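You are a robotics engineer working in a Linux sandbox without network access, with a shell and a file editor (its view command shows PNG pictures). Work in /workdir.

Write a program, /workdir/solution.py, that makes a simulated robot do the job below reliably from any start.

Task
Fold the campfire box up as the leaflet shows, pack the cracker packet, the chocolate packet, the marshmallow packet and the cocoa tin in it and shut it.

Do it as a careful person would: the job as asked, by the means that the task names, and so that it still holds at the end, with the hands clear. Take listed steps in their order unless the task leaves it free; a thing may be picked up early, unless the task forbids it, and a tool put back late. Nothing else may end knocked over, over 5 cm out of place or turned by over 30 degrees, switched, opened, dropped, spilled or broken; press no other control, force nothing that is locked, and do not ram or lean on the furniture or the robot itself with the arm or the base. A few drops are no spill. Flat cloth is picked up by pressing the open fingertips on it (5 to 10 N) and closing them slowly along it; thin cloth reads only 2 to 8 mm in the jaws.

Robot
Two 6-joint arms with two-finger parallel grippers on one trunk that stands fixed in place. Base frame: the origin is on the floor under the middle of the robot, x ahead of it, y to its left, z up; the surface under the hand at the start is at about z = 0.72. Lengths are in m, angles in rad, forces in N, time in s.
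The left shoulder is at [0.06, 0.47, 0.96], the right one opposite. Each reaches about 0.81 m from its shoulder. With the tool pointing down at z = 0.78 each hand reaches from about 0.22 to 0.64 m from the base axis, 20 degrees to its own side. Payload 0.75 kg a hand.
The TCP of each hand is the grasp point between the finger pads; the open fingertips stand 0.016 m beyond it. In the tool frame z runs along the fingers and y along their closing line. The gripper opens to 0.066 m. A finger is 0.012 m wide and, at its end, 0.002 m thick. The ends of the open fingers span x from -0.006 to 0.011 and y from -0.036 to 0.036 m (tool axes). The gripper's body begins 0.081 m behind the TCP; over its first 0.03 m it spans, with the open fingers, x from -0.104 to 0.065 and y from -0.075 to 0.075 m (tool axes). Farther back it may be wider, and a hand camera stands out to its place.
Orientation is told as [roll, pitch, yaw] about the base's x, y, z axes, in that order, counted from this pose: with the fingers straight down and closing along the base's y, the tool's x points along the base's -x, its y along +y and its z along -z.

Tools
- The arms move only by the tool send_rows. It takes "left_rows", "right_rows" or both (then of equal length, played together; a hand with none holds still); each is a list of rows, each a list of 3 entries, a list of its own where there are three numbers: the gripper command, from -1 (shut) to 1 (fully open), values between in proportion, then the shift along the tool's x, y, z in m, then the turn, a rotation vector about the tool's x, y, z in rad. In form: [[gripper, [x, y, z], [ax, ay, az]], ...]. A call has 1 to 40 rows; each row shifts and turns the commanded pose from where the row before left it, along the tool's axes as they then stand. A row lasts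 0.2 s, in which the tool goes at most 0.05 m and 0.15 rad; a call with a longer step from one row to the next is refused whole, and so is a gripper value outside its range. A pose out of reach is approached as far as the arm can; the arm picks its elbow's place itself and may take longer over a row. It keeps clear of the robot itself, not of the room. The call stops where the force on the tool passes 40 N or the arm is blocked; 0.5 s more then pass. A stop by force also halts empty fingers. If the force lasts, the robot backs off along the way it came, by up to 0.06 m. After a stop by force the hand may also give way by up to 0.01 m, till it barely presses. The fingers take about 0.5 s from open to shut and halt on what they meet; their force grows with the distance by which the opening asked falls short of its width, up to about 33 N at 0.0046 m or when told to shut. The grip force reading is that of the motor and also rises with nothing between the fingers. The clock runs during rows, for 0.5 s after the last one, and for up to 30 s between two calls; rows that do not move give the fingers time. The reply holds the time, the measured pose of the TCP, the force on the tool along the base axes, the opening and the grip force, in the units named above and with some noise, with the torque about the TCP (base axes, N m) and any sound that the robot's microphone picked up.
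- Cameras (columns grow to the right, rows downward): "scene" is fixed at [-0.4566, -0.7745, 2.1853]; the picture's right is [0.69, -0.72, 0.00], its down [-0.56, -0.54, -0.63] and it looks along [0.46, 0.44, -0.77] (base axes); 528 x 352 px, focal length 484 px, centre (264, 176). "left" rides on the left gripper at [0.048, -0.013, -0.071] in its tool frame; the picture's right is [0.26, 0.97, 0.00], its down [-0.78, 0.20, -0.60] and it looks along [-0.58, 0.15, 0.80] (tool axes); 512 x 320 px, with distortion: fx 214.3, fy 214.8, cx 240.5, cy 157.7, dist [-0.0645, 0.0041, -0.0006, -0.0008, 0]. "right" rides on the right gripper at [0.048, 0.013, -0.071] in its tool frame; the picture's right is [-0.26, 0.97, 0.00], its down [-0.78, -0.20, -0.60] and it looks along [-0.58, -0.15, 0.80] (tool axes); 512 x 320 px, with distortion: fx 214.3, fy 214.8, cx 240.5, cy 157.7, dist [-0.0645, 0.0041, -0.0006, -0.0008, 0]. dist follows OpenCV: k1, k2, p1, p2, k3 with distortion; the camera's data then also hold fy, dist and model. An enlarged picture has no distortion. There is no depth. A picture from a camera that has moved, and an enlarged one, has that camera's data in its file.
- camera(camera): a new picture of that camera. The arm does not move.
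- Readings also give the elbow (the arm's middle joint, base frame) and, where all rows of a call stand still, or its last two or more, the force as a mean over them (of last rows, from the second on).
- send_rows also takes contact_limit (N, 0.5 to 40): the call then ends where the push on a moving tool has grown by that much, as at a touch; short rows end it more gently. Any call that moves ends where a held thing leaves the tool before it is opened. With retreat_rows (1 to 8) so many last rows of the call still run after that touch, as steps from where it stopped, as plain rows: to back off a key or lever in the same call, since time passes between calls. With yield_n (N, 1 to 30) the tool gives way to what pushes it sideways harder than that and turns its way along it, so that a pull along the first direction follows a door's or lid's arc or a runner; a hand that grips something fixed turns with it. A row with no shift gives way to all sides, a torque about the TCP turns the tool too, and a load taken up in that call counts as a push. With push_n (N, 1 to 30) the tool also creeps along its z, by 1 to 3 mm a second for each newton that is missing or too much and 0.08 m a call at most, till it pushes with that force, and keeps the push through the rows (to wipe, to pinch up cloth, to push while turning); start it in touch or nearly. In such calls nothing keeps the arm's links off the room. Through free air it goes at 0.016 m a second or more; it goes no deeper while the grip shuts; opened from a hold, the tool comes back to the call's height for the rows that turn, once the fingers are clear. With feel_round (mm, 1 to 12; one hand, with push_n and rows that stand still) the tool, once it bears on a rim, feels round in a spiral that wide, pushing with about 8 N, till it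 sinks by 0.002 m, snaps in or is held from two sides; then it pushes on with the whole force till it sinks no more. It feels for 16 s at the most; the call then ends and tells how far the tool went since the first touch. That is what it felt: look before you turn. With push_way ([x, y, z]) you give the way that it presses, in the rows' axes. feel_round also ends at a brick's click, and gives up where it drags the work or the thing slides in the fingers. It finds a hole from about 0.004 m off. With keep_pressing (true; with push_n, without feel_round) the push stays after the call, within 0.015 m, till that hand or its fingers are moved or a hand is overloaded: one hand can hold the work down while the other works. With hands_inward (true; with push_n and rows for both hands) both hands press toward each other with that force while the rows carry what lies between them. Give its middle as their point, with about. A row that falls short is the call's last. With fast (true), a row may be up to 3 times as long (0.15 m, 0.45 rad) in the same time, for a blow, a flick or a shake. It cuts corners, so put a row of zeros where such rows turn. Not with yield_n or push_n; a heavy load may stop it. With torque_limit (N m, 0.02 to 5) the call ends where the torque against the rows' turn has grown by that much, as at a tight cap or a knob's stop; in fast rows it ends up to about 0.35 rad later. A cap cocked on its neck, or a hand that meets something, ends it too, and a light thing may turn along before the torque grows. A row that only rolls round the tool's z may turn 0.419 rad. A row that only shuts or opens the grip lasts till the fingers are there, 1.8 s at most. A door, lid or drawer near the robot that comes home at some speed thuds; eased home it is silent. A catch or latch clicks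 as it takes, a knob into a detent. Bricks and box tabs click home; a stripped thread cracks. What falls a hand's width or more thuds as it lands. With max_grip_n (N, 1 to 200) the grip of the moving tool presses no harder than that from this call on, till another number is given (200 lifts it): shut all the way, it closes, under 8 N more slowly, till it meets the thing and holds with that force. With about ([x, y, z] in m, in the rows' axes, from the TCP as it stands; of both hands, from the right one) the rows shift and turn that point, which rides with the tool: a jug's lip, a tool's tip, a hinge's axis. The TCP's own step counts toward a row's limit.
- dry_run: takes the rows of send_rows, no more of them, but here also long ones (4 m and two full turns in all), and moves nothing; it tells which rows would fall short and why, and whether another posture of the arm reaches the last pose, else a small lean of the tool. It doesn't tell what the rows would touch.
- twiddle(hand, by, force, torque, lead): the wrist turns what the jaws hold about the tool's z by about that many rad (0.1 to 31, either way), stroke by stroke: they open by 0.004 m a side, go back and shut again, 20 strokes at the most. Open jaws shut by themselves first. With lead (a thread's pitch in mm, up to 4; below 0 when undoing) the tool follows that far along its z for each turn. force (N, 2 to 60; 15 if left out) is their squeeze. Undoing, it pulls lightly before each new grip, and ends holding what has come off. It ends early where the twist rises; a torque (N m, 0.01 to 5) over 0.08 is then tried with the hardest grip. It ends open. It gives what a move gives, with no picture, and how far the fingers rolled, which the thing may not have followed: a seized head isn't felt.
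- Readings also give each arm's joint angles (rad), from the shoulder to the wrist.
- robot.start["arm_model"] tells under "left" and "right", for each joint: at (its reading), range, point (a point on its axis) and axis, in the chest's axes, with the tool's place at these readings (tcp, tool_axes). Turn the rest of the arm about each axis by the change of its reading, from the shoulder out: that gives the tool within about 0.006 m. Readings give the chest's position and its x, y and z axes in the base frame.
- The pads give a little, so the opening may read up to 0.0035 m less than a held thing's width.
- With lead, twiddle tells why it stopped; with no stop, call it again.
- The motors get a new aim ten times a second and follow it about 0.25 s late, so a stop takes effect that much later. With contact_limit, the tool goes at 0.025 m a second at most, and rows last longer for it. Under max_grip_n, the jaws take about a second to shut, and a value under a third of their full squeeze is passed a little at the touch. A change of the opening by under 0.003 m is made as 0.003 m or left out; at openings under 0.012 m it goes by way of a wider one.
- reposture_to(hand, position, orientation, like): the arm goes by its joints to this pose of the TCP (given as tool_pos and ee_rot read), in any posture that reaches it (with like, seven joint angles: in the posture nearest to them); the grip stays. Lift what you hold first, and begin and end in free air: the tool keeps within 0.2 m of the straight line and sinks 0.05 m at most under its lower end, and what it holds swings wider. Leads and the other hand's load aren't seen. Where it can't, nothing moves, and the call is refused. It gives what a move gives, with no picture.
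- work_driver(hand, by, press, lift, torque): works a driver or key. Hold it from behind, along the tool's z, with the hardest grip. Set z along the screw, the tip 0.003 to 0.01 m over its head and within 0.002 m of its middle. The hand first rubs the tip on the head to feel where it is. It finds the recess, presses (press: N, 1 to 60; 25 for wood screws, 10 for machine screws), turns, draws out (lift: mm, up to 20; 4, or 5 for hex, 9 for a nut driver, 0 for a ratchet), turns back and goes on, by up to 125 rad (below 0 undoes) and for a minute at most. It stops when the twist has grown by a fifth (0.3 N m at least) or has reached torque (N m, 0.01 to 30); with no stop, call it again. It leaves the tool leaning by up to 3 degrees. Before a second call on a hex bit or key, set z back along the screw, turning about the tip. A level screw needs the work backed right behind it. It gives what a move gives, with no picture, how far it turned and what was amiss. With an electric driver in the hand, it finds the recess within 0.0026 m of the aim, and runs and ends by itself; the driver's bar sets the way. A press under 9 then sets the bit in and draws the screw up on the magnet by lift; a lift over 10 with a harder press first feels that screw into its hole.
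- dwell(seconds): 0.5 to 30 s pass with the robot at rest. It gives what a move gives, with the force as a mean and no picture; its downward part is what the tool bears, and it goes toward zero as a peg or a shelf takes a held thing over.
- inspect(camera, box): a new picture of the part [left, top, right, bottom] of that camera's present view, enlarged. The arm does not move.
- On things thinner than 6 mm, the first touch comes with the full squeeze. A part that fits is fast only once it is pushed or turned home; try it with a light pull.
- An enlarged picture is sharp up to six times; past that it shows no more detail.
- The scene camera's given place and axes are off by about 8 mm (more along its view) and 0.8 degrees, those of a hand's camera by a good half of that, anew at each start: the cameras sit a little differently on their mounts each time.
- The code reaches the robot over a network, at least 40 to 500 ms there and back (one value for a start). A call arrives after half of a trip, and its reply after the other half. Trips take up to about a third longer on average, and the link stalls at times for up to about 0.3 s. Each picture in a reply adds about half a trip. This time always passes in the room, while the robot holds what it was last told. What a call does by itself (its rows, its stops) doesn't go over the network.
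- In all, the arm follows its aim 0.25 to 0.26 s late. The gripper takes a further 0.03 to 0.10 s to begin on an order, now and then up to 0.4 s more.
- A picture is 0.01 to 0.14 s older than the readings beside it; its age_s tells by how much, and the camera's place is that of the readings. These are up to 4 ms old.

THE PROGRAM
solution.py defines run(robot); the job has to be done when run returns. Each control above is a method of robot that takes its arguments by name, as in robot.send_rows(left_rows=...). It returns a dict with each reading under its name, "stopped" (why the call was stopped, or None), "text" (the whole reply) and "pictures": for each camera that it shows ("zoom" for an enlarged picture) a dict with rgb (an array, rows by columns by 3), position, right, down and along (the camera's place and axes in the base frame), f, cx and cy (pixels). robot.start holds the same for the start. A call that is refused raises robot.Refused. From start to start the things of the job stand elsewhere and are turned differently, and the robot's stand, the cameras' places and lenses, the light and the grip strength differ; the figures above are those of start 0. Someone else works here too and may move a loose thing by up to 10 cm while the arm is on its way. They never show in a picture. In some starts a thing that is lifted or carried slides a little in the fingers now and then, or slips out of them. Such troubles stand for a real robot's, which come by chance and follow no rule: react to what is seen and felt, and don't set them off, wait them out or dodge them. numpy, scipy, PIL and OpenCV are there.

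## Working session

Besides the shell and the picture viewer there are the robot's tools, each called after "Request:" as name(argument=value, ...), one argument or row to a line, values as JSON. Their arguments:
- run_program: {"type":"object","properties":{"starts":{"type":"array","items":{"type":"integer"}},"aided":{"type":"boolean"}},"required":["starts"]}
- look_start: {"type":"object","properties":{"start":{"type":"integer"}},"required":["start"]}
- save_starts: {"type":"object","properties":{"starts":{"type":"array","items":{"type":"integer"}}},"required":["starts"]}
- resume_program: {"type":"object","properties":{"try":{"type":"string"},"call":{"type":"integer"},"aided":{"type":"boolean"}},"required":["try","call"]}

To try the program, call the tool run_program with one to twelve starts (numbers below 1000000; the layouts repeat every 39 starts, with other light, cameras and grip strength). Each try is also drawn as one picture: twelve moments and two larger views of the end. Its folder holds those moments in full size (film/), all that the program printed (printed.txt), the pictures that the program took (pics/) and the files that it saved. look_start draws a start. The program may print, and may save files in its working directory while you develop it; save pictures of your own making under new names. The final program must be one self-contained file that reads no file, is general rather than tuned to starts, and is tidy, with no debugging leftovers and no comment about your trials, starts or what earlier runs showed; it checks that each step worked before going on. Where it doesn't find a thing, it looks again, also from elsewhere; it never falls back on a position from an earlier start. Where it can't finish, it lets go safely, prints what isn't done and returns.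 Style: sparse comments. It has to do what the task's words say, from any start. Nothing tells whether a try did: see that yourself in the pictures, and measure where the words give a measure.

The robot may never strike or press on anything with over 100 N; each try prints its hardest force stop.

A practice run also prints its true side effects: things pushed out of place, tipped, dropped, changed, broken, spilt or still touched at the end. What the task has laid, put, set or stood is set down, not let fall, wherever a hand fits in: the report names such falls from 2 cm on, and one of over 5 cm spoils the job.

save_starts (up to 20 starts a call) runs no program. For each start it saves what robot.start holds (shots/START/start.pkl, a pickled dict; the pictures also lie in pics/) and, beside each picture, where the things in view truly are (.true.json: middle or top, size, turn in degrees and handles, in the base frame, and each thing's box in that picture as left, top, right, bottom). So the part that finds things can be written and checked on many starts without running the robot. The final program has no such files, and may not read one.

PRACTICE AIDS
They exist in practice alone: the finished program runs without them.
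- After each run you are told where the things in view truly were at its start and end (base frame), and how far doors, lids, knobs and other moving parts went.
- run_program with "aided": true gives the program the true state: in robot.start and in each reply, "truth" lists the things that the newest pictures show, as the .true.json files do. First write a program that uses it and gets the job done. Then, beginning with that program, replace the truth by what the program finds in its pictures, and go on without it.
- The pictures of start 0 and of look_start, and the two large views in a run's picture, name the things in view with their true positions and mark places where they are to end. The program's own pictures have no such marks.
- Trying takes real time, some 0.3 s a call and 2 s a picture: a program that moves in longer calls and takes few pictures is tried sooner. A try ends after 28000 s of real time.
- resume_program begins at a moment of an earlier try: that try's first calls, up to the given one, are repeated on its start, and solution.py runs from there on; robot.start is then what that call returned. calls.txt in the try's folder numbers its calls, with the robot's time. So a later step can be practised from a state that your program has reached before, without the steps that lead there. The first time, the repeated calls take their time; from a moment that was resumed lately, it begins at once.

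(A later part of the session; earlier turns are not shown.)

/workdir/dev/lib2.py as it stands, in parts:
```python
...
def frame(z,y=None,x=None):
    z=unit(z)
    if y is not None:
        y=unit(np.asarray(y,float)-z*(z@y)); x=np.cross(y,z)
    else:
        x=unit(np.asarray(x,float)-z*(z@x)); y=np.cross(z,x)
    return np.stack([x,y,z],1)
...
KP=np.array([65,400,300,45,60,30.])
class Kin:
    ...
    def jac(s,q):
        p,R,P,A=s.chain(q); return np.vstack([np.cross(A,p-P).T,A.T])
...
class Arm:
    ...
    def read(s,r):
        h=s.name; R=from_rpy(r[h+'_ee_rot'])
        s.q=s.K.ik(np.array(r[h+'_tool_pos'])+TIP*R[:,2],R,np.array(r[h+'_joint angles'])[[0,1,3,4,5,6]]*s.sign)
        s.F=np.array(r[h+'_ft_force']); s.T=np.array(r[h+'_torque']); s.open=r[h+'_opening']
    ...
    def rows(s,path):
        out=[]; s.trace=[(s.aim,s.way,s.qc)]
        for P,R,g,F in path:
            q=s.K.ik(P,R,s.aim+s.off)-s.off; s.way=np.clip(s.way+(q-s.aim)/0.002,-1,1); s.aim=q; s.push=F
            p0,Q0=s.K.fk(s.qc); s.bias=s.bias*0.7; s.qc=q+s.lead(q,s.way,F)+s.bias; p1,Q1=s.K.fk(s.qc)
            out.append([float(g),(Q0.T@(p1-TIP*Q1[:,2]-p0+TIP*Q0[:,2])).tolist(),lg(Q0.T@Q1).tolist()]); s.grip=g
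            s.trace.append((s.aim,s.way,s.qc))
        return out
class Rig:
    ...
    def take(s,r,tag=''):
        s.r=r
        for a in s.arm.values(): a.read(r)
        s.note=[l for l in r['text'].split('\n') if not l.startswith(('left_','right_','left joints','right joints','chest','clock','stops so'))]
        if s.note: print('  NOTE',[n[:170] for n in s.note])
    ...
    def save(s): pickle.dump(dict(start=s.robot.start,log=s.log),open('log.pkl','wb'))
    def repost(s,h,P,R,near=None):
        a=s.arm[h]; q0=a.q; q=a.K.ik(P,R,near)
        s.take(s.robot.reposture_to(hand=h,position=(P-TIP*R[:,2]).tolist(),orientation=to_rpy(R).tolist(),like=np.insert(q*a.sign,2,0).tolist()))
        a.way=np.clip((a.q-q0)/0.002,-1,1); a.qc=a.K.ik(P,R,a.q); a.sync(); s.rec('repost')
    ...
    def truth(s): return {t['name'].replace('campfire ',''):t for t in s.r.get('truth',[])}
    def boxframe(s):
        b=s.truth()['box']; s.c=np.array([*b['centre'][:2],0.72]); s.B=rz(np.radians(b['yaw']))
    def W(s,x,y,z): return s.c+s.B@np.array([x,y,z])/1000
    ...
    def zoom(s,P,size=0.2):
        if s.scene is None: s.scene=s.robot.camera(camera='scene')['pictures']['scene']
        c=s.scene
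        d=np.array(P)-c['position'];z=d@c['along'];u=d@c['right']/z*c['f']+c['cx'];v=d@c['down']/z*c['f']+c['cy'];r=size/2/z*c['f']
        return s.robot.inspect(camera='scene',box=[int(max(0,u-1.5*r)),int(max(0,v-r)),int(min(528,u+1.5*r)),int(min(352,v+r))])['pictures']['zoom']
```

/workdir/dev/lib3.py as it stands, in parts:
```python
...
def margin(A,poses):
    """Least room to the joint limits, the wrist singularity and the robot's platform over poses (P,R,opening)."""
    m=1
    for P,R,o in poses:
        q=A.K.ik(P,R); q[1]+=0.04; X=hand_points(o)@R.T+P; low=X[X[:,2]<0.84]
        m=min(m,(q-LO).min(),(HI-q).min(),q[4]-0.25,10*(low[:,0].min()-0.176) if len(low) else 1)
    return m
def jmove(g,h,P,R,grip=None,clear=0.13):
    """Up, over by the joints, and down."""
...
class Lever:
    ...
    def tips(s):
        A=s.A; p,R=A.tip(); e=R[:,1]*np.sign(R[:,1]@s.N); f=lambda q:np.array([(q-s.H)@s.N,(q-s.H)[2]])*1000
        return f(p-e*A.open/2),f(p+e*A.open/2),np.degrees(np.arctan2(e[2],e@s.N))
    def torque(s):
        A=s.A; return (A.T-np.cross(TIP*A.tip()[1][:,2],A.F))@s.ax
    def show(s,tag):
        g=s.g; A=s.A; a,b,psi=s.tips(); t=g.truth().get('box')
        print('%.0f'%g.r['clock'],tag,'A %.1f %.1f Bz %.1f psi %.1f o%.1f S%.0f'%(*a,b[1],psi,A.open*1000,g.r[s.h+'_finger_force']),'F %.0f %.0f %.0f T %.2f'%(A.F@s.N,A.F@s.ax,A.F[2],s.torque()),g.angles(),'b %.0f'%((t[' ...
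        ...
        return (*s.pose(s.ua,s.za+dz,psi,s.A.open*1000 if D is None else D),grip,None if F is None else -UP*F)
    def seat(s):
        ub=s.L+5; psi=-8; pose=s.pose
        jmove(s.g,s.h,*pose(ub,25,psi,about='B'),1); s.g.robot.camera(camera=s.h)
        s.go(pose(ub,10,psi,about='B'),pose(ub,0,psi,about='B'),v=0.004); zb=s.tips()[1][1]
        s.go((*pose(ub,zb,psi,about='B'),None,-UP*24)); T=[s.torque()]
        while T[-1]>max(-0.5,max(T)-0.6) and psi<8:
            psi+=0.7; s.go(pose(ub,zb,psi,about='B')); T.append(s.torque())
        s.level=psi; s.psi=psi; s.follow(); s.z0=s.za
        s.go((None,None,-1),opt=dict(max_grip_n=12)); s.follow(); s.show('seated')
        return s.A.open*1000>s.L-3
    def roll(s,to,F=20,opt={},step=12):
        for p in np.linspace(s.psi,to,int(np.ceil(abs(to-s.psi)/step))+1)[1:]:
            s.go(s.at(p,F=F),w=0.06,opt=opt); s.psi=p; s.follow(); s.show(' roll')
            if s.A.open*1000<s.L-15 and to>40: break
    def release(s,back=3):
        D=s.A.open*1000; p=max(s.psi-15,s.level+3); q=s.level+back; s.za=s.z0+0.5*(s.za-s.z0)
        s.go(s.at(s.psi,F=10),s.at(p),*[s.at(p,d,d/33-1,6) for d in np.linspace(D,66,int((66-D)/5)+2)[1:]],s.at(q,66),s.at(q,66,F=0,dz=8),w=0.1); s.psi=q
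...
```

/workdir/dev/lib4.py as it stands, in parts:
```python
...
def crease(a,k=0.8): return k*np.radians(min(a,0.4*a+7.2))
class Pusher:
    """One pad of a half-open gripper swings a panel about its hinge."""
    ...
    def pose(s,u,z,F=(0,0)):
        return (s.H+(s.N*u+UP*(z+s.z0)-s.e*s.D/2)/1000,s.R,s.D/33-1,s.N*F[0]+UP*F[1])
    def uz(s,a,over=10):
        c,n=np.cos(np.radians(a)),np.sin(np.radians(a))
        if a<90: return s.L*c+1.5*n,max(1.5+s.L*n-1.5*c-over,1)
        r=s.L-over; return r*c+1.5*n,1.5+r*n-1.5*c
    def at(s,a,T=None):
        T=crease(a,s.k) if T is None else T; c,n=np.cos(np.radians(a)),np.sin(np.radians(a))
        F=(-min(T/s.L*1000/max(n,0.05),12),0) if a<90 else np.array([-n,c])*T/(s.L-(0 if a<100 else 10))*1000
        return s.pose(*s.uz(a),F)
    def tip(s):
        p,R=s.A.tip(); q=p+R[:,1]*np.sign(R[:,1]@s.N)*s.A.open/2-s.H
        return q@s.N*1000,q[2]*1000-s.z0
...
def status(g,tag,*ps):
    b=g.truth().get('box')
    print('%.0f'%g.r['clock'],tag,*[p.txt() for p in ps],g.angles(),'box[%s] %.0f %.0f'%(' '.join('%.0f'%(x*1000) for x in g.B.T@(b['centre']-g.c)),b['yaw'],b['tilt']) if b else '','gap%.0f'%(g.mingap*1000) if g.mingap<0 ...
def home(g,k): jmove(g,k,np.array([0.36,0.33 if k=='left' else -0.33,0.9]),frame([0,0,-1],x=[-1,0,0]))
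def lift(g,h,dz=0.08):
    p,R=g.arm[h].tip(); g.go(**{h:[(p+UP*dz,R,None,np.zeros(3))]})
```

Request:
run_program(
  starts=[2,41,80],
  aided=true,
)

```text
start 2: the program ran to its end; ended at 69 s after 41 calls; force stops 0; side effects: campfire right side is still touched; picture: runs/034_start2/film.png
truly, at the start (base frame, m): campfire box middle [0.41, -0.009, 0.721], turned -7.0 degrees; cracker packet middle [0.58, -0.298, 0.734], turned 128.0 degrees; campfire box inside top [0.411, -0.008, 0.723], turned -7.0 degrees; chocolate packet middle [0.45, -0.364, 0.729], turned -122.0 degrees; marshmallow packet middle [0.596, 0.399, 0.734], turned -98.0 degrees; cocoa tin middle [0.402, 0.413, 0.734], turned 51.0 degrees; campfire box lid flap middle [0.448, 0.309, 0.721], turned to 0.0 degrees (shut 90.0, open 0.0); campfire box lid middle [0.436, 0.207, 0.721], turned to 0.0 degrees (shut 90.0, open 0.0); campfire box left lid wing middle [0.331, 0.223, 0.721], turned to 0.0 degrees (shut 90.0, open 0.0); campfire box left front ear middle [0.282, -0.107, 0.721], turned to -0.0 degrees (shut 90.0, open 0.0); campfire box right lid wing middle [0.542, 0.198, 0.721], turned to 0.0 degrees (shut 90.0, open 0.0); campfire box wall top middle [0.394, -0.149, 0.721], turned to -0.0 degrees (shut 90.0, open 0.0); campfire box front wall middle [0.398, -0.12, 0.721], turned to -0.0 degrees (shut 90.0, open 0.0); campfire box inner wall middle [0.391, -0.176, 0.721], turned to -0.0 degrees (shut 90.0, open 0.0); campfire box back wall middle [0.423, 0.102, 0.721], turned to -0.0 degrees (shut 90.0, open 0.0); campfire box left side middle [0.295, 0.004, 0.721], turned to 0.0 degrees (shut 90.0, open 0.0)
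truly, at the end (base frame, m): campfire box middle [0.408, -0.009, 0.722], turned -8.0 degrees; cracker packet middle [0.58, -0.298, 0.734], turned 128.0 degrees; campfire box inside top [0.408, -0.007, 0.723], turned -8.0 degrees; chocolate packet middle [0.45, -0.364, 0.729], turned -122.0 degrees; marshmallow packet middle [0.596, 0.399, 0.734], turned -98.0 degrees; cocoa tin middle [0.402, 0.413, 0.734], turned 51.0 degrees; campfire box right side middle [0.524, -0.026, 0.722], turned to 0.0 degrees (shut 90.0, open 0.0); campfire box right front ear middle [0.507, -0.137, 0.722], turned to 0.0 degrees (shut 90.0, open 0.0); campfire box front wall middle [0.392, -0.12, 0.722], turned to 0.0 degrees (shut 90.0, open 0.0); campfire box wall top middle [0.388, -0.148, 0.722], turned to -0.0 degrees (shut 90.0, open 0.0); campfire box right back ear middle [0.539, 0.085, 0.722], turned to 0.0 degrees (shut 90.0, open 0.0); campfire box inner wall middle [0.384, -0.175, 0.722], turned to -0.0 degrees (shut 90.0, open 0.0); campfire box back wall middle [0.424, 0.102, 0.722], turned to 0.0 degrees (shut 90.0, open 0.0); campfire box lid flap middle [0.453, 0.308, 0.722], turned to 0.0 degrees (shut 90.0, open 0.0); campfire box left lid wing middle [0.334, 0.225, 0.722], turned to 0.0 degrees (shut 90.0, open 0.0); campfire box left side middle [0.293, 0.007, 0.726], turned to 10.4 degrees (shut 90.0, open 0.0)
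truly, parts that move: campfire box lid flap turns from 90 (shut) to 0 (open) degrees: 0 at the start, 0 to 0 on the way, 0 at the end; campfire box lid turns from 90 (shut) to 0 (open) degrees: 0 at the start, 0 to 0 on the way, -0 at the end; campfire box left lid wing turns from 90 (shut) to 0 (open) degrees: 0 at the start, 0 to 0 on the way, 0 at the end; campfire box left front ear turns from 90 (shut) to 0 (open) degrees: -0 at the start, -0 to -0 on the way, 0 at the end; campfire box right lid wing turns from 90 (shut) to 0 (open) degrees: 0 at the start, 0 to 0 on the way, 0 at the end; campfire box wall top turns from 90 (shut) to 0 (open) degrees: -0 at the start, -0 to -0 on the way, -0 at the end; campfire box front wall turns from 90 (shut) to 0 (open) degrees: -0 at the start, -0 to -0 on the way, 0 at the end; campfire box inner wall turns from 90 (shut) to 0 (open) degrees: -0 at the start, -0 to -0 on the way, -0 at the end

start 41: the program ran to its end; ended at 61 s after 26 calls; force stops 1, the hardest at 40 N; side effects: campfire is still touched; picture: runs/034_start41/film.png
truly, at the start (base frame, m): campfire box middle [0.41, -0.009, 0.721], turned -7.0 degrees; cracker packet middle [0.58, -0.298, 0.734], turned 128.0 degrees; campfire box inside top [0.411, -0.008, 0.723], turned -7.0 degrees; chocolate packet middle [0.45, -0.364, 0.729], turned -122.0 degrees; marshmallow packet middle [0.596, 0.399, 0.734], turned -98.0 degrees; cocoa tin middle [0.402, 0.413, 0.734], turned 51.0 degrees; campfire box inner wall middle [0.391, -0.176, 0.721], turned to -0.0 degrees (shut 90.0, open 0.0); campfire box wall top middle [0.394, -0.149, 0.721], turned to -0.0 degrees (shut 90.0, open 0.0); campfire box front wall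 middle [0.398, -0.12, 0.721], turned to -0.0 degrees (shut 90.0, open 0.0); campfire box left lid wing middle [0.331, 0.223, 0.721], turned to 0.0 degrees (shut 90.0, open 0.0); campfire box lid middle [0.436, 0.207, 0.721], turned to 0.0 degrees (shut 90.0, open 0.0); campfire box back wall middle [0.423, 0.102, 0.721], turned to -0.0 degrees (shut 90.0, open 0.0); campfire box left back ear middle [0.308, 0.115, 0.721], turned to 0.0 degrees (shut 90.0, open 0.0); campfire box left front ear middle [0.282, -0.107, 0.721], turned to -0.0 degrees (shut 90.0, open 0.0); campfire box right front ear middle [0.513, -0.135, 0.721], turned to -0.0 degrees (shut 90.0, open 0.0); campfire box lid flap middle [0.448, 0.309, 0.721], turned to 0.0 degrees (shut 90.0, open 0.0)
truly, at the end (base frame, m): campfire box middle [0.413, -0.006, 0.721], turned -9.0 degrees; cracker packet middle [0.58, -0.298, 0.734], turned 128.0 degrees; campfire box inside top [0.414, -0.004, 0.723], turned -9.0 degrees; chocolate packet middle [0.45, -0.364, 0.729], turned -122.0 degrees; marshmallow packet middle [0.596, 0.399, 0.734], turned -98.0 degrees; campfire box back wall middle [0.431, 0.104, 0.722], turned to 0.0 degrees (shut 90.0, open 0.0); campfire box right side middle [0.529, -0.025, 0.722], turned to 0.0 degrees (shut 90.0, open 0.0); campfire box front wall middle [0.395, -0.116, 0.722], turned to 0.0 degrees (shut 90.0, open 0.0); campfire box left side middle [0.298, 0.013, 0.722], turned to 0.0 degrees (shut 90.0, open 0.0); campfire box right front ear middle [0.51, -0.136, 0.722], turned to 0.0 degrees (shut 90.0, open 0.0); campfire box wall top middle [0.391, -0.144, 0.722], turned to -0.0 degrees (shut 90.0, open 0.0); campfire box left back ear middle [0.316, 0.123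, 0.722], turned to 0.0 degrees (shut 90.0, open 0.0); campfire box inner wall middle [0.386, -0.172, 0.722], turned to -0.0 degrees (shut 90.0, open 0.0); campfire box right back ear middle [0.546, 0.085, 0.722], turned to 0.0 degrees (shut 90.0, open 0.0); campfire box left front ear middle [0.28, -0.098, 0.722], turned to 0.0 degrees (shut 90.0, open 0.0); campfire box lid middle [0.449, 0.21, 0.722], turned to -0.0 degrees (shut 90.0, open 0.0)
truly, parts that move: campfire box inner wall turns from 90 (shut) to 0 (open) degrees: -0 at the start, -0 to -0 on the way, -0 at the end; campfire box wall top turns from 90 (shut) to 0 (open) degrees: -0 at the start, -0 to -0 on the way, -0 at the end; campfire box front wall turns from 90 (shut) to 0 (open) degrees: -0 at the start, -0 to 0.1 on the way, 0 at the end; campfire box left lid wing turns from 90 (shut) to 0 (open) degrees: 0 at the start, 0 to 0 on the way, 0 at the end; campfire box lid turns from 90 (shut) to 0 (open) degrees: 0 at the start, 0 to 0 on the way, -0 at the end; campfire box back wall turns from 90 (shut) to 0 (open) degrees: -0 at the start, -0 to -0 on the way, 0 at the end; campfire box left back ear turns from 90 (shut) to 0 (open) degrees: 0 at the start, 0 to 0 on the way, 0 at the end; campfire box left front ear turns from 90 (shut) to 0 (open) degrees: -0 at the start, -0 to -0 on the way, 0 at the end

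start 80: the program ran to its end; ended at 24 s after 5 calls; force stops 0; side effects: campfire is still touched; picture: runs/034_start80/film.png
truly, at the start (base frame, m): campfire box middle [0.41, -0.009, 0.721], turned -7.0 degrees; cracker packet middle [0.58, -0.298, 0.734], turned 128.0 degrees; campfire box inside top [0.411, -0.008, 0.723], turned -7.0 degrees; chocolate packet middle [0.45, -0.363, 0.729], turned -122.0 degrees; marshmallow packet middle [0.596, 0.399, 0.734], turned -98.0 degrees; cocoa tin middle [0.402, 0.413, 0.734], turned 51.0 degrees; campfire box left lid wing middle [0.33, 0.223, 0.721], turned to 0.0 degrees (shut 90.0, open 0.0); campfire box lid middle [0.436, 0.208, 0.721], turned to 0.0 degrees (shut 90.0, open 0.0); campfire box left front ear middle [0.282, -0.107, 0.721], turned to -0.0 degrees (shut 90.0, open 0.0); campfire box front wall middle [0.398, -0.12, 0.721], turned to -0.0 degrees (shut 90.0, open 0.0); campfire box wall top middle [0.394, -0.148, 0.721], turned to -0.0 degrees (shut 90.0, open 0.0); campfire box left back ear middle [0.308, 0.115, 0.721], turned to 0.0 degrees (shut 90.0, open 0.0); campfire box inner wall middle [0.391, -0.176, 0.721], turned to -0.0 degrees (shut 90.0, open 0.0); campfire box back wall middle [0.423, 0.102, 0.721], turned to -0.0 degrees (shut 90.0, open 0.0); campfire box lid flap middle [0.448, 0.309, 0.721], turned to 0.0 degrees (shut 90.0, open 0.0); campfire box left side middle [0.295, 0.004, 0.721], turned to 0.0 degrees (shut 90.0, open 0.0)
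truly, at the end (base frame, m): campfire box middle [0.409, -0.01, 0.721], turned -7.0 degrees; cracker packet middle [0.58, -0.298, 0.734], turned 128.0 degrees; campfire box inside top [0.409, -0.008, 0.723], turned -7.0 degrees; chocolate packet middle [0.45, -0.363, 0.729], turned -122.0 degrees; marshmallow packet middle [0.596, 0.399, 0.734], turned -98.0 degrees; cocoa tin middle [0.402, 0.413, 0.734], turned 51.0 degrees; campfire box back wall middle [0.422, 0.101, 0.721], turned to 0.0 degrees (shut 90.0, open 0.0); campfire box right side middle [0.525, -0.024, 0.722], turned to 0.0 degrees (shut 90.0, open 0.0); campfire box front wall middle [0.396, -0.121, 0.722], turned to 0.0 degrees (shut 90.0, open 0.0); campfire box left side middle [0.293, 0.003, 0.722], turned to 0.0 degrees (shut 90.0, open 0.0); campfire box wall top middle [0.393, -0.149, 0.722], turned to -0.0 degrees (shut 90.0, open 0.0); campfire box right back ear middle [0.538, 0.087, 0.722], turned to 0.0 degrees (shut 90.0, open 0.0); campfire box right front ear middle [0.512, -0.135, 0.722], turned to 0.0 degrees (shut 90.0, open 0.0); campfire box left back ear middle [0.307, 0.114, 0.722], turned to 0.0 degrees (shut 90.0, open 0.0); campfire box left front ear middle [0.28, -0.108, 0.722], turned to 0.0 degrees (shut 90.0, open 0.0); campfire box inner wall middle [0.39, -0.177, 0.722], turned to -0.0 degrees (shut 90.0, open 0.0)
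truly, parts that move: campfire box left lid wing turns from 90 (shut) to 0 (open) degrees: 0 at the start, 0 to 0 on the way, 0 at the end; campfire box lid turns from 90 (shut) to 0 (open) degrees: 0 at the start, 0 to 0 on the way, 0 at the end; campfire box left front ear turns from 90 (shut) to 0 (open) degrees: -0 at the start, -0 to -0 on the way, 0 at the end; campfire box front wall turns from 90 (shut) to 0 (open) degrees: -0 at the start, -0 to -0 on the way, 0 at the end; campfire box wall top turns from 90 (shut) to 0 (open) degrees: -0 at the start, -0 to -0 on the way, -0 at the end; campfire box left back ear turns from 90 (shut) to 0 (open) degrees: 0 at the start, 0 to 0 on the way, 0 at the end; campfire box inner wall turns from 90 (shut) to 0 (open) degrees: -0 at the start, -0 to -0 on the way, -0 at the end; campfire box back wall turns from 90 (shut) to 0 (open) degrees: -0 at the start, -0 to -0 on the way, 0 at the end
```

```bash
cd /workdir; for d in runs/034*; do echo == $d; cat $d/out.txt; done
```

```text
== runs/034_start2
lean -0.3 margin 0.00
26 seated A -4.6 4.9 Bz 3.6 psi -1.3 o56.5 S11 F 5 5 25 T -0.52  b 2
28  roll A -4.7 5.4 Bz 13.6 psi 8.4 o55.9 S10 F 6 6 24 T -1.05 ls=11 b 2
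29  roll A 2.9 6.3 Bz 20.5 psi 17.3 o47.9 S11 F 9 10 24 T -0.88 ls=18 b 2
30  roll A 2.8 6.8 Bz 27.1 psi 25.4 o47.3 S16 F 10 9 25 T -1.06 ls=26 b 2
32  roll A 2.2 7.3 Bz 33.8 psi 34.1 o47.3 S17 F 11 10 27 T -0.94 ls=34 b 2
35 REST A 4.8 11.1 Bz 13.0 psi 1.6 o65.5 S0 F -4 -6 -6 T -0.04 ls=10 b 1
lean -0.45 margin -0.04
69 seated A -1.3 4.3 Bz 5.5 psi 1.5 o45.7 S12 F 4 -3 13 T -0.41 ls=10 b -1
ERR seat
== runs/034_start41
14 hold r[53.3 -21.8 3.5] e[-1.7 -1.8 -0.4] F[7 10 8] o0.0  box[0 0 1] -7 0
z0 1.8940110859804182
24 touch l[51.9 0.3] F[18 9 11]  box[-3 -2 1] -7 0 
25 a5 l[40.6 0.3] F[8 -2 -6]  box[8 -1 1] -9 0 
26 a10 l[40.3 2.4] F[8 -2 -8] ls=3 box[8 -1 1] -9 0 
27 a15 l[39.7 7.1] F[10 1 -8] ls=8 box[8 -1 1] -9 0 
28 a20 l[38.9 9.8] F[9 1 -9] ls=12 box[9 -1 2] -9 0 
29 a30 l[-0.9 29.0] F[0 0 -5]  box[9 -1 1] -9 0 
30 a45 l[0.9 27.3] F[5 6 2]  box[9 -1 1] -9 0 
32 a60 l[-8.6 35.0] F[0 1 -4]  box[8 -1 1] -9 0 
33 a75 l[-22.9 40.7] F[5 6 2]  box[8 -1 1] -9 0 
35 a90 l[-41.0 43.7] F[7 6 2]  box[8 -1 1] -9 0 
36 a105 l[-64.2 41.0] F[6 6 2]  box[3 1 1] -9 0 
37 a120 l[-72.0 31.2] F[7 6 2]  box[3 1 1] -9 0 
38 a135 l[-71.5 18.3] F[7 6 2]  box[2 1 1] -9 0 
40 a150 l[-64.6 3.1] F[7 5 4]  box[2 1 1] -9 0 gap24
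40 top150 l[-64.6 3.0] F[5 5 3]  box[2 1 1] -9 0 gap24
45 REST l[28.2 30.7] F[-7 -7 -5]  box[3 2 1] -9 0 gap24
50 top165 l[-62.4 2.4] F[11 16 25]  box[4 2 1] -9 0 gap18
56 REST l[23.8 33.4] F[-7 -7 -4]  box[5 4 1] -9 0 gap18
  NOTE ['stopped in row 23 (left hand): the force on the tool passed its limit at 40 N (the readings are from after the stop); the commanded pose is now the measured one']
ERR stopped
== runs/034_start80
15 hold r[-2.8 16.9 4.9] e[-2.8 -3.1 -0.4] F[5 9 11] o0.0  box[0 -1 1] -7 0
ERR left joint limit [-0.3   0.32  2.02 -0.18  0.76  3.09]
```

```bash
cd /workdir
python3 - <<'E'
import re
p='/workdir/dev/lib2.py'; s=open(p).read()
s=s.replace("s.way=np.clip(s.way+(q-s.aim)/0.002,-1,1); s.aim=q; s.push=F","s.way=np.clip(s.way+(q-s.aim+0.3*s.K.jac(q)[:3].T@(F-s.push)/KP)/0.002,-1,1); s.aim=q; s.push=F")
open(p,'w').write(s)
p='/workdir/dev/lib3.py'; s=open(p).read()
s=s.replace("""        ub=s.L+5; psi=-8; pose=s.pose
        jmove(s.g,s.h,*pose(ub,25,psi,about='B'),1); s.g.robot.camera(camera=s.h)
        s.go(pose(ub,10,psi,about='B'),pose(ub,0,psi,about='B'),v=0.004); zb=s.tips()[1][1]
        s.go((*pose(ub,zb,psi,about='B'),None,-UP*24)); T=[s.torque()]""","""        ub=s.L+out; psi=-8; pose=s.pose
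        jmove(s.g,s.h,*pose(ub,25,psi,about='B'),1); s.g.robot.camera(camera=s.h)
        s.go(pose(ub,10,psi,about='B'),pose(ub,-2,psi,about='B'),v=0.004); zb=s.tips()[1][1]; s.show('down')
        s.go((*pose(ub,zb,psi,about='B'),None,-UP*18)); T=[s.torque()]; s.show('press')""").replace("def seat(s):","def seat(s,out=5):")
open(p,'w').write(s)
E
cat > solution.py <<'E'
import sys,os; sys.path.insert(0,'/workdir/dev')
from lib4 import *
def run(robot):
    try: job(robot)
    except RuntimeError as e: print('ERR',e)
def lever(g,h,hinge,n,L,out=5):
    V=Lever(g,h,hinge,n,L)
    if not V.seat(out): raise RuntimeError('seat')
    V.roll(9,18); V.roll(42,15,dict(max_grip_n=18)); V.release(); V.show('REST'); lift(g,h); home(g,h)
    return V.z0-3
def job(robot):
    var=int(os.getcwd().split('start')[-1])//39
    g=Rig(robot); g.boxframe(); home(g,'right'); W=g.W
    zl=lever(g,'left',(-91.5,20),(-1,0),50); g.zoom(W(0,0,0),0.25); g.boxframe(); B=g.B
    if var==0:
        zr=lever(g,'right',(91.5,-60),(1,0),50,12); g.zoom(W(0,0,0),0.25); g.boxframe()
        P=[Pusher(g,'left',(-91.5,-10),(-1,0),50,22,z0=zl),Pusher(g,'right',(91.5,-45),(1,0),50,25,z0=zr)]
        for p in P:
            print([round(margin(p.A,[(*p.at(a)[:2],0.03)]),2) for a in (10,45,90,165)])
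            jmove(g,p.h,*p.pose(60,25)[:3])
        both=lambda f,**k:g.go(**{p.h:f(p) for p in P},**k)
        both(lambda p:[p.pose(60,3),p.pose(50,3)],v=0.005); status(g,'start',*P)
        for a in (20,30,45,60,75,90,105,120,135,150):
            both(lambda p:[p.at(a-5),p.at(a)],v=0.005); status(g,f'a{a}',*P)
        for top in (150,165,175):
            both(lambda p:[p.at(a,0.8*np.radians(a-80)) for a in range(90,141,10)]*(top>150)+[p.at(top)],v=0.005); status(g,f'top{top}',*P)
            both(lambda p:[p.at(a,max(0,0.8*np.radians(a-85))) for a in range(top,59,-10)],v=0.005); status(g,'REST',*P)
        g.zoom(W(0,0,0),0.25)
    else:
        h,o='left','right'; p=Pusher(g,h,(-91.5,0),(-1,0),50,22,D=40,psi=-3,z0=zl); hp=(55,-20); Rh=B@frame([0,0.5,-1],x=[0,1,0])
        jmove(g,o,W(*hp,25),Rh,-1); g.go(**{o:[(W(*hp,0),Rh)]},v=0.005); z=(g.arm[o].tip()[0][2]-0.72)*1000
        hold=lambda F:(W(*hp,z),Rh,None,-UP*20-0.4*p.N*(F@p.N))
        g.go(**{o:[hold(np.zeros(3))]}); g.show('hold',[o])
        jmove(g,h,*p.pose(p.L+8,25)[:3]); g.go(**{h:[p.pose(p.L+8,3),p.pose(p.L,3)]},v=0.004)
        def go(*pts): g.go(**{h:list(pts),o:[hold(q[3]) for q in pts]},v=0.004)
        for a in (20,30,45,60,75,90,105,120,135,150):
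            go(p.at(a-5),p.at(a)); status(g,f'a{a}',p); print('   ',(B.T@g.arm[o].F).round())
        for top in (150,165,175):
            go(*[p.at(a,0.8*np.radians(a-80)) for a in range(90,141,10)]*(top>150),p.at(top)); status(g,f'top{top}',p)
            go(*[p.at(a,max(0,0.8*np.radians(a-85))) for a in range(top,59,-10)]); status(g,'REST',p)
        g.zoom(p.H,0.25)
    g.save()
E
```

```text
(no output)
```

Request:
run_program(
  starts=[2,41],
  aided=true,
)

```text
start 2: the program ran to its end; ended at 68 s after 41 calls; force stops 0; side effects: campfire right side is still touched; picture: runs/035_start2/film.png
truly, at the start (base frame, m): campfire box middle [0.41, -0.009, 0.721], turned -7.0 degrees; cracker packet middle [0.58, -0.298, 0.734], turned 128.0 degrees; campfire box inside top [0.411, -0.008, 0.723], turned -7.0 degrees; chocolate packet middle [0.45, -0.364, 0.729], turned -122.0 degrees; marshmallow packet middle [0.596, 0.399, 0.734], turned -98.0 degrees; cocoa tin middle [0.402, 0.413, 0.734], turned 51.0 degrees; campfire box lid flap middle [0.448, 0.309, 0.721], turned to 0.0 degrees (shut 90.0, open 0.0); campfire box lid middle [0.436, 0.207, 0.721], turned to 0.0 degrees (shut 90.0, open 0.0); campfire box left lid wing middle [0.331, 0.223, 0.721], turned to 0.0 degrees (shut 90.0, open 0.0); campfire box left front ear middle [0.282, -0.107, 0.721], turned to -0.0 degrees (shut 90.0, open 0.0); campfire box right lid wing middle [0.542, 0.198, 0.721], turned to 0.0 degrees (shut 90.0, open 0.0); campfire box wall top middle [0.394, -0.149, 0.721], turned to -0.0 degrees (shut 90.0, open 0.0); campfire box front wall middle [0.398, -0.12, 0.721], turned to -0.0 degrees (shut 90.0, open 0.0); campfire box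 inner wall middle [0.391, -0.176, 0.721], turned to -0.0 degrees (shut 90.0, open 0.0); campfire box back wall middle [0.423, 0.102, 0.721], turned to -0.0 degrees (shut 90.0, open 0.0); campfire box left side middle [0.295, 0.004, 0.721], turned to 0.0 degrees (shut 90.0, open 0.0)
truly, at the end (base frame, m): campfire box middle [0.407, -0.005, 0.722], turned -8.0 degrees; cracker packet middle [0.58, -0.298, 0.734], turned 128.0 degrees; campfire box inside top [0.407, -0.003, 0.723], turned -8.0 degrees; chocolate packet middle [0.45, -0.364, 0.729], turned -122.0 degrees; marshmallow packet middle [0.596, 0.399, 0.734], turned -98.0 degrees; cocoa tin middle [0.402, 0.413, 0.734], turned 51.0 degrees; campfire box right front ear middle [0.506, -0.133, 0.722], turned to 0.0 degrees (shut 90.0, open 0.0); campfire box right side middle [0.522, -0.021, 0.722], turned to 0.4 degrees (shut 90.0, open 0.0); campfire box front wall middle [0.391, -0.116, 0.722], turned to 0.0 degrees (shut 90.0, open 0.0); campfire box wall top middle [0.387, -0.144, 0.722], turned to 0.0 degrees (shut 90.0, open 0.0); campfire box inner wall middle [0.383, -0.171, 0.722], turned to 0.0 degrees (shut 90.0, open 0.0); campfire box right back ear middle [0.538, 0.089, 0.722], turned to 0.0 degrees (shut 90.0, open 0.0); campfire box lid flap middle [0.451, 0.312, 0.722], turned to 0.0 degrees (shut 90.0, open 0.0); campfire box left lid wing middle [0.332, 0.229, 0.722], turned to 0.0 degrees (shut 90.0, open 0.0); campfire box back wall middle [0.422, 0.106, 0.722], turned to -0.0 degrees (shut 90.0, open 0.0); campfire box left front ear middle [0.276, -0.1, 0.722], turned to 0.0 degrees (shut 90.0, open 0.0)
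truly, parts that move: campfire box lid flap turns from 90 (shut) to 0 (open) degrees: 0 at the start, 0 to 0 on the way, 0 at the end; campfire box lid turns from 90 (shut) to 0 (open) degrees: 0 at the start, 0 to 0 on the way, -0 at the end; campfire box left lid wing turns from 90 (shut) to 0 (open) degrees: 0 at the start, 0 to 0 on the way, 0 at the end; campfire box left front ear turns from 90 (shut) to 0 (open) degrees: -0 at the start, -0 to -0 on the way, 0 at the end; campfire box right lid wing turns from 90 (shut) to 0 (open) degrees: 0 at the start, 0 to 0 on the way, 0 at the end; campfire box wall top turns from 90 (shut) to 0 (open) degrees: -0 at the start, -0 to -0 on the way, 0 at the end; campfire box front wall turns from 90 (shut) to 0 (open) degrees: -0 at the start, -0 to -0 on the way, 0 at the end; campfire box inner wall turns from 90 (shut) to 0 (open) degrees: -0 at the start, -0 to -0 on the way, 0 at the end

start 41: the program ran to its end; ended at 96 s after 41 calls; force stops 1, the hardest at 40 N; side effects: campfire is still touched; picture: runs/035_start41/film.png
truly, at the start (base frame, m): campfire box middle [0.41, -0.009, 0.721], turned -7.0 degrees; cracker packet middle [0.58, -0.298, 0.734], turned 128.0 degrees; campfire box inside top [0.411, -0.008, 0.723], turned -7.0 degrees; chocolate packet middle [0.45, -0.364, 0.729], turned -122.0 degrees; marshmallow packet middle [0.596, 0.399, 0.734], turned -98.0 degrees; cocoa tin middle [0.402, 0.413, 0.734], turned 51.0 degrees; campfire box inner wall middle [0.391, -0.176, 0.721], turned to -0.0 degrees (shut 90.0, open 0.0); campfire box wall top middle [0.394, -0.149, 0.721], turned to -0.0 degrees (shut 90.0, open 0.0); campfire box front wall middle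 [0.398, -0.12, 0.721], turned to -0.0 degrees (shut 90.0, open 0.0); campfire box left lid wing middle [0.331, 0.223, 0.721], turned to 0.0 degrees (shut 90.0, open 0.0); campfire box lid middle [0.436, 0.207, 0.721], turned to 0.0 degrees (shut 90.0, open 0.0); campfire box back wall middle [0.423, 0.102, 0.721], turned to -0.0 degrees (shut 90.0, open 0.0); campfire box left back ear middle [0.308, 0.115, 0.721], turned to 0.0 degrees (shut 90.0, open 0.0); campfire box left front ear middle [0.282, -0.107, 0.721], turned to -0.0 degrees (shut 90.0, open 0.0); campfire box right front ear middle [0.513, -0.135, 0.721], turned to -0.0 degrees (shut 90.0, open 0.0); campfire box lid flap middle [0.448, 0.309, 0.721], turned to 0.0 degrees (shut 90.0, open 0.0)
truly, at the end (base frame, m): campfire box middle [0.399, -0.01, 0.721], turned -8.0 degrees; cracker packet middle [0.58, -0.298, 0.734], turned 128.0 degrees; campfire box inside top [0.4, -0.009, 0.723], turned -8.0 degrees; chocolate packet middle [0.45, -0.364, 0.729], turned -122.0 degrees; marshmallow packet middle [0.596, 0.399, 0.734], turned -98.0 degrees; campfire box right side middle [0.515, -0.028, 0.722], turned to 0.1 degrees (shut 90.0, open 0.0); campfire box back wall middle [0.416, 0.1, 0.722], turned to 0.0 degrees (shut 90.0, open 0.0); campfire box front wall middle [0.383, -0.121, 0.722], turned to 0.0 degrees (shut 90.0, open 0.0); campfire box right front ear middle [0.498, -0.139, 0.722], turned to 0.0 degrees (shut 90.0, open 0.0); campfire box left side middle [0.284, 0.007, 0.722], turned to 0.3 degrees (shut 90.0, open 0.0); campfire box wall top middle [0.379, -0.149, 0.722], turned to -0.0 degrees (shut 90.0, open 0.0); campfire box left back ear middle [0.301, 0.117, 0.722],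 turned to 0.0 degrees (shut 90.0, open 0.0); campfire box inner wall middle [0.375, -0.177, 0.722], turned to -0.0 degrees (shut 90.0, open 0.0); campfire box right back ear middle [0.531, 0.082, 0.722], turned to 0.0 degrees (shut 90.0, open 0.0); campfire box lid middle [0.432, 0.205, 0.722], turned to -0.0 degrees (shut 90.0, open 0.0); campfire box left front ear middle [0.267, -0.104, 0.722], turned to 0.0 degrees (shut 90.0, open 0.0)
truly, parts that move: campfire box inner wall turns from 90 (shut) to 0 (open) degrees: -0 at the start, -0 to -0 on the way, -0 at the end; campfire box wall top turns from 90 (shut) to 0 (open) degrees: -0 at the start, -0 to -0 on the way, -0 at the end; campfire box front wall turns from 90 (shut) to 0 (open) degrees: -0 at the start, -0 to -0 on the way, 0 at the end; campfire box left lid wing turns from 90 (shut) to 0 (open) degrees: 0 at the start, 0 to 0 on the way, 0 at the end; campfire box lid turns from 90 (shut) to 0 (open) degrees: 0 at the start, 0 to 0 on the way, -0 at the end; campfire box back wall turns from 90 (shut) to 0 (open) degrees: -0 at the start, -0 to -0 on the way, 0 at the end; campfire box left back ear turns from 90 (shut) to 0 (open) degrees: 0 at the start, 0 to 0 on the way, 0 at the end; campfire box left front ear turns from 90 (shut) to 0 (open) degrees: -0 at the start, -0 to -0 on the way, 0 at the end
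```

```bash
cd /workdir; for d in runs/035*; do echo == $d; cat $d/out.txt; done
```

```text
== runs/035_start2
lean -0.3 margin 0.00
11 down A -7.1 12.2 Bz 3.5 psi -7.6 o66.0 S0 F 12 19 24 T 0.65  b 0
13 press A -6.8 11.7 Bz 3.6 psi -7.1 o65.4 S0 F -5 -7 8 T 0.45  b 0
27 seated A -7.1 5.1 Bz 4.0 psi -1.0 o57.0 S12 F 0 2 20 T -0.30  b 0
28  roll A -7.1 5.7 Bz 14.1 psi 8.5 o56.5 S11 F 5 6 20 T -0.91 ls=11 b 0
30  roll A 6.1 6.6 Bz 13.8 psi 19.2 o22.1 S0 F 0 -2 10 T -0.19  b 4
34 REST A 8.1 10.9 Bz 13.6 psi 2.3 o65.8 S0 F -5 -6 -6 T -0.02  b 7
lean -0.3 margin 0.06
48 down A -1.9 12.0 Bz 2.9 psi -8.1 o64.8 S0 F -12 12 14 T 0.34  b 0
50 press A -3.4 10.8 Bz 2.7 psi -7.1 o65.8 S0 F 8 -8 13 T 0.29  b 0
68 seated A 5.7 3.8 Bz 5.1 psi 1.7 o43.2 S12 F 6 -5 12 T -0.73  b 4
ERR seat
== runs/035_start41
lean -0.3 margin 0.00
11 down A -6.2 12.2 Bz 3.4 psi -7.7 o66.0 S0 F 11 17 26 T 0.89  b 0
13 press A -6.1 12.0 Bz 3.7 psi -7.3 o65.3 S0 F -3 -5 9 T 0.31  b 0
26 seated A -4.5 4.9 Bz 3.6 psi -1.3 o55.9 S12 F 1 1 22 T -0.18  b 2
28  roll A -4.4 5.3 Bz 13.5 psi 8.5 o55.4 S11 F 5 5 20 T -0.94 ls=11 b 2
29  roll A 4.8 6.6 Bz 14.8 psi 19.1 o25.2 S1 F -0 0 11 T -0.20  b 8
33 REST A 8.5 9.5 Bz 11.7 psi 1.9 o65.8 S0 F -4 -7 -5 T 0.14  b 10
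50 hold r[54.0 -18.8 3.8] e[-1.0 1.2 -0.2] F[7 8 16] o0.0  box[2 1 1] -8 0
61 a20 l[46.8 0.8] F[14 1 -7]  box[2 1 1] -8 0 
    [13.  9. 17.]
63 a30 l[46.3 6.8] F[12 -1 -7] ls=7 box[2 1 1] -8 0 
    [10.  9. 19.]
64 a45 l[0.4 27.9] F[0 1 -4]  box[2 0 1] -8 0 
    [ 7.  4. 19.]
66 a60 l[-8.4 35.8] F[1 1 -5]  box[2 0 1] -8 0 
    [ 8.  4. 19.]
68 a75 l[-22.5 42.0] F[6 5 2]  box[2 0 1] -8 0 
    [11.  7. 20.]
69 a90 l[-40.2 44.2] F[7 6 2]  box[1 0 1] -8 0 
    [10.  5. 20.]
70 a105 l[-64.9 41.1] F[7 6 2]  box[1 0 1] -8 0 
    [13.  7. 20.]
72 a120 l[-72.3 31.1] F[7 6 2]  box[1 0 1] -8 0 
    [13.  7. 20.]
73 a135 l[-71.3 17.7] F[7 5 3]  box[0 0 1] -9 0 gap24
    [ 9.  2. 21.]
74 a150 l[-64.3 3.2] F[7 6 3]  box[0 0 1] -9 0 gap18
    [ 4. -1. 20.]
75 top150 l[-64.0 3.2] F[6 6 4]  box[0 0 1] -9 0 gap18
80 REST l[28.5 32.0] F[-6 -8 -4]  box[0 0 1] -9 0 gap18
85 top165 l[-59.6 2.3] F[11 15 23]  box[-1 -0 1] -9 0 gap13
90 REST l[24.8 33.5] F[-6 -7 -5]  box[-1 -0 1] -9 0 gap13
  NOTE ['stopped in row 23 (left hand): the force on the tool passed its limit at 40 N (the readings are from after the stop); the commanded pose is now the measured one']
ERR stopped
```

```bash
cd /workdir
sed -n 18,30p runs/034_start2/calls.txt | cut -c1-150
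cat > solution.py <<'E'
import sys,os; sys.path.insert(0,'/workdir/dev')
from lib4 import *
def run(robot):
    try: job(robot)
    except RuntimeError as e: print('ERR',e)
def job(robot):
    g=Rig(robot); W=g.W
    for h in HANDS: g.repost(h,np.array([0.36,0.3 if h=='left' else -0.3,0.9]),frame([0,0,-1],x=[-1,0,0]))
    g.take(robot.dwell(seconds=0.5)); g.zoom([0.4,0,0.72],0.25); g.take(robot.dwell(seconds=0.5)); g.boxframe(); B=g.B
    h,o='left','right'; p=Pusher(g,h,(-91.5,0),(-1,0),50,22,D=40,psi=3,z0=2); hp=(55,-20); Rh=B@frame([0,0.5,-1],x=[0,1,0])
    jmove(g,o,W(*hp,25),Rh,-1); g.go(**{o:[(W(*hp,3),Rh)]},v=0.005); z=3
    hold=lambda F:(W(*hp,z),Rh,None,-UP*26-0.4*p.N*(F@p.N))
    g.go(**{o:[hold(np.zeros(3))]}); g.show('hold',[o])
    jmove(g,h,*p.pose(p.L+8,25)[:3]); g.go(**{h:[p.pose(p.L+8,1),p.pose(p.L,1)]},v=0.004)
    def go(*pts): g.go(**{h:list(pts),o:[hold(q[3]) for q in pts]},v=0.004)
    for a in (20,30,45,60,75,90,105,120,135,150):
        go(p.at(a-5),p.at(a)); status(g,f'a{a}',p); print('   ',(B.T@g.arm[o].F).round())
        if a==45 and g.truth()['box left side']['now']<15: return
    for top in (150,165,175):
        go(*[p.at(a,0.8*np.radians(a-80)) for a in range(90,141,10)]*(top>150),p.at(top)); status(g,f'top{top}',p)
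        go(*[p.at(a,max(0,0.8*np.radians(a-85))) for a in range(top,59,-10)]); status(g,'REST',p)
    g.zoom(p.H,0.25)
    g.save()
E
```

```text
18 30.1 s send_rows
19 31.5 s send_rows
20 35.3 s send_rows
21 36.5 s send_rows
22 41.4 s send_rows
23 41.5 s inspect
24 47.5 s send_rows
25 47.7 s camera
26 49.8 s send_rows
27 51.6 s send_rows
28 52.5 s send_rows
29 53.3 s send_rows
30 54.2 s send_rows
```

Request:
resume_program(
  try="034_start2",
  call=22,
  aided=true,
)

```text
start 2: the program ran to its end; ended at 108 s after 28 calls; force stops 0; side effects: campfire is still touched; picture: runs/036_start2/film.png
truly, at the start (base frame, m): campfire box middle [0.41, -0.009, 0.721], turned -7.0 degrees; cracker packet middle [0.58, -0.298, 0.734], turned 128.0 degrees; campfire box inside top [0.411, -0.008, 0.723], turned -7.0 degrees; chocolate packet middle [0.45, -0.364, 0.729], turned -122.0 degrees; marshmallow packet middle [0.596, 0.399, 0.734], turned -98.0 degrees; cocoa tin middle [0.402, 0.413, 0.734], turned 51.0 degrees; campfire box lid flap middle [0.448, 0.309, 0.721], turned to 0.0 degrees (shut 90.0, open 0.0); campfire box lid middle [0.436, 0.207, 0.721], turned to 0.0 degrees (shut 90.0, open 0.0); campfire box left lid wing middle [0.331, 0.223, 0.721], turned to 0.0 degrees (shut 90.0, open 0.0); campfire box left front ear middle [0.282, -0.107, 0.721], turned to -0.0 degrees (shut 90.0, open 0.0); campfire box right lid wing middle [0.542, 0.198, 0.721], turned to 0.0 degrees (shut 90.0, open 0.0); campfire box wall top middle [0.394, -0.149, 0.721], turned to -0.0 degrees (shut 90.0, open 0.0); campfire box front wall middle [0.398, -0.12, 0.721], turned to -0.0 degrees (shut 90.0, open 0.0); campfire box inner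 wall middle [0.391, -0.176, 0.721], turned to -0.0 degrees (shut 90.0, open 0.0); campfire box back wall middle [0.423, 0.102, 0.721], turned to -0.0 degrees (shut 90.0, open 0.0); campfire box left side middle [0.295, 0.004, 0.721], turned to 0.0 degrees (shut 90.0, open 0.0)
truly, at the end (base frame, m): campfire box middle [0.409, -0.011, 0.721], turned -8.0 degrees; cracker packet middle [0.58, -0.298, 0.734], turned 128.0 degrees; campfire box inside top [0.41, -0.009, 0.723], turned -8.0 degrees; chocolate packet middle [0.45, -0.364, 0.729], turned -122.0 degrees; marshmallow packet middle [0.596, 0.399, 0.734], turned -98.0 degrees; cocoa tin middle [0.402, 0.413, 0.734], turned 51.0 degrees; campfire box left side middle [0.302, 0.003, 0.74], turned to 47.0 degrees (shut 90.0, open 0.0); campfire box right side middle [0.525, -0.026, 0.722], turned to 0.0 degrees (shut 90.0, open 0.0); campfire box front wall middle [0.395, -0.122, 0.722], turned to 0.1 degrees (shut 90.0, open 0.0); campfire box right front ear middle [0.51, -0.138, 0.722], turned to 0.0 degrees (shut 90.0, open 0.0); campfire box left back ear middle [0.316, 0.114, 0.74], turned to 0.0 degrees (shut 90.0, open 0.0); campfire box wall top middle [0.391, -0.15, 0.722], turned to -0.0 degrees (shut 90.0, open 0.0); campfire box left front ear middle [0.287, -0.108, 0.74], turned to -0.0 degrees (shut 90.0, open 0.0); campfire box inner wall middle [0.387, -0.178, 0.722], turned to -0.0 degrees (shut 90.0, open 0.0); campfire box back wall middle [0.424, 0.1, 0.722], turned to 0.0 degrees (shut 90.0, open 0.0); campfire box right back ear middle [0.539, 0.084, 0.722], turned to 0.0 degrees (shut 90.0, open 0.0)
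truly, parts that move: campfire box lid flap turns from 90 (shut) to 0 (open) degrees: 0 at the start, 0 to 0 on the way, 0 at the end; campfire box lid turns from 90 (shut) to 0 (open) degrees: 0 at the start, 0 to 0 on the way, -0 at the end; campfire box left lid wing turns from 90 (shut) to 0 (open) degrees: 0 at the start, 0 to 0 on the way, 0 at the end; campfire box left front ear turns from 90 (shut) to 0 (open) degrees: -0 at the start, -0 to -0 on the way, -0 at the end; campfire box right lid wing turns from 90 (shut) to 0 (open) degrees: 0 at the start, 0 to 0 on the way, 0 at the end; campfire box wall top turns from 90 (shut) to 0 (open) degrees: -0 at the start, -0 to -0 on the way, -0 at the end; campfire box front wall turns from 90 (shut) to 0 (open) degrees: -0 at the start, -0 to 0.1 on the way, 0.1 at the end; campfire box inner wall turns from 90 (shut) to 0 (open) degrees: -0 at the start, -0 to -0 on the way, -0 at the end
```

```bash
cd /workdir; for d in runs/036*; do echo == $d; cat $d/out.txt; done
```

```text
== runs/036_start2
56 hold r[55.5 -19.3 3.4] e[0.5 0.7 0.4] F[7 9 20] o0.0 ls=10 box[-1 -0 1] -7 0
67 a20 l[47.2 6.0] F[13 -1 -4] ls=8 box[1 -2 1] -7 0 
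    [14.  7. 20.]
69 a30 l[46.0 13.7] F[13 -1 -4] ls=17 box[1 -2 1] -7 0 
    [ 4. -1. 21.]
70 a45 l[41.3 24.8] F[13 2 -3] ls=30 box[1 -2 1] -7 0 
    [ 5.  0. 21.]
72 a60 l[22.7 39.1] F[8 -1 1] ls=63 box[1 -2 1] -7 0 
    [ 4.  1. 23.]
74 a75 l[-8.3 41.2] F[11 4 1] ls=101 box[1 -2 1] -8 0 
    [ 8.  4. 23.]
76 a90 l[-46.7 45.3] F[7 6 2] ls=59 box[1 -2 1] -8 0 
    [ 7.  1. 24.]
77 a105 l[-69.5 41.7] F[8 7 2] ls=58 box[1 -2 1] -8 0 
    [14.  5. 23.]
78 a120 l[-76.0 32.4] F[9 7 2] ls=58 box[1 -2 1] -8 0 gap23
    [13.  4. 22.]
79 a135 l[-77.2 19.5] F[8 6 2] ls=58 box[1 -2 1] -8 0 gap16
    [12.  6. 23.]
81 a150 l[-69.1 4.4] F[5 4 2] ls=58 box[0 -2 1] -8 0 gap12
    [ 7.  1. 25.]
82 top150 l[-69.1 4.4] F[5 4 3] ls=58 box[0 -2 1] -8 0 gap12
87 REST l[24.6 34.1] F[-9 -8 -5] ls=47 box[0 -2 1] -8 0 gap12
92 top165 l[-66.0 3.0] F[10 12 19] ls=47 box[0 -2 1] -8 0 gap12
97 REST l[21.7 36.0] F[-7 -8 -4] ls=47 box[0 -2 1] -8 0 gap12
102 top175 l[-63.6 2.9] F[12 18 29] ls=47 box[0 -2 1] -8 0 gap12
108 REST l[21.8 35.9] F[-7 -8 -5] ls=47 box[0 -2 1] -8 0 gap12
```

```bash
cd /workdir
sed -i 's/D=40,psi=3,z0=2)/D=40,psi=3,z0=2,k=0.3)/; s/0\.8\*np.radians/0.3*np.radians/g; s/-0.4\*p.N/-0*p.N/' solution.py; sed -i 's/def uz(s,a,over=10)/def uz(s,a,over=14)/' dev/lib4.py
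python3 - <<'E'
p='/workdir/solution.py'; s=open(p).read()
s=s.replace("for top in (150,165,175):","for top in (150,162,172):").replace("for a in range(top,59,-10)]); status(g,'REST',p)","for a in range(top,119,-10)]); status(g,'back120',p); go(*[p.at(a,0) for a in range(110,59,-10)]); status(g,'REST',p)")
open(p,'w').write(s)
E
```

```text
(no output)
```

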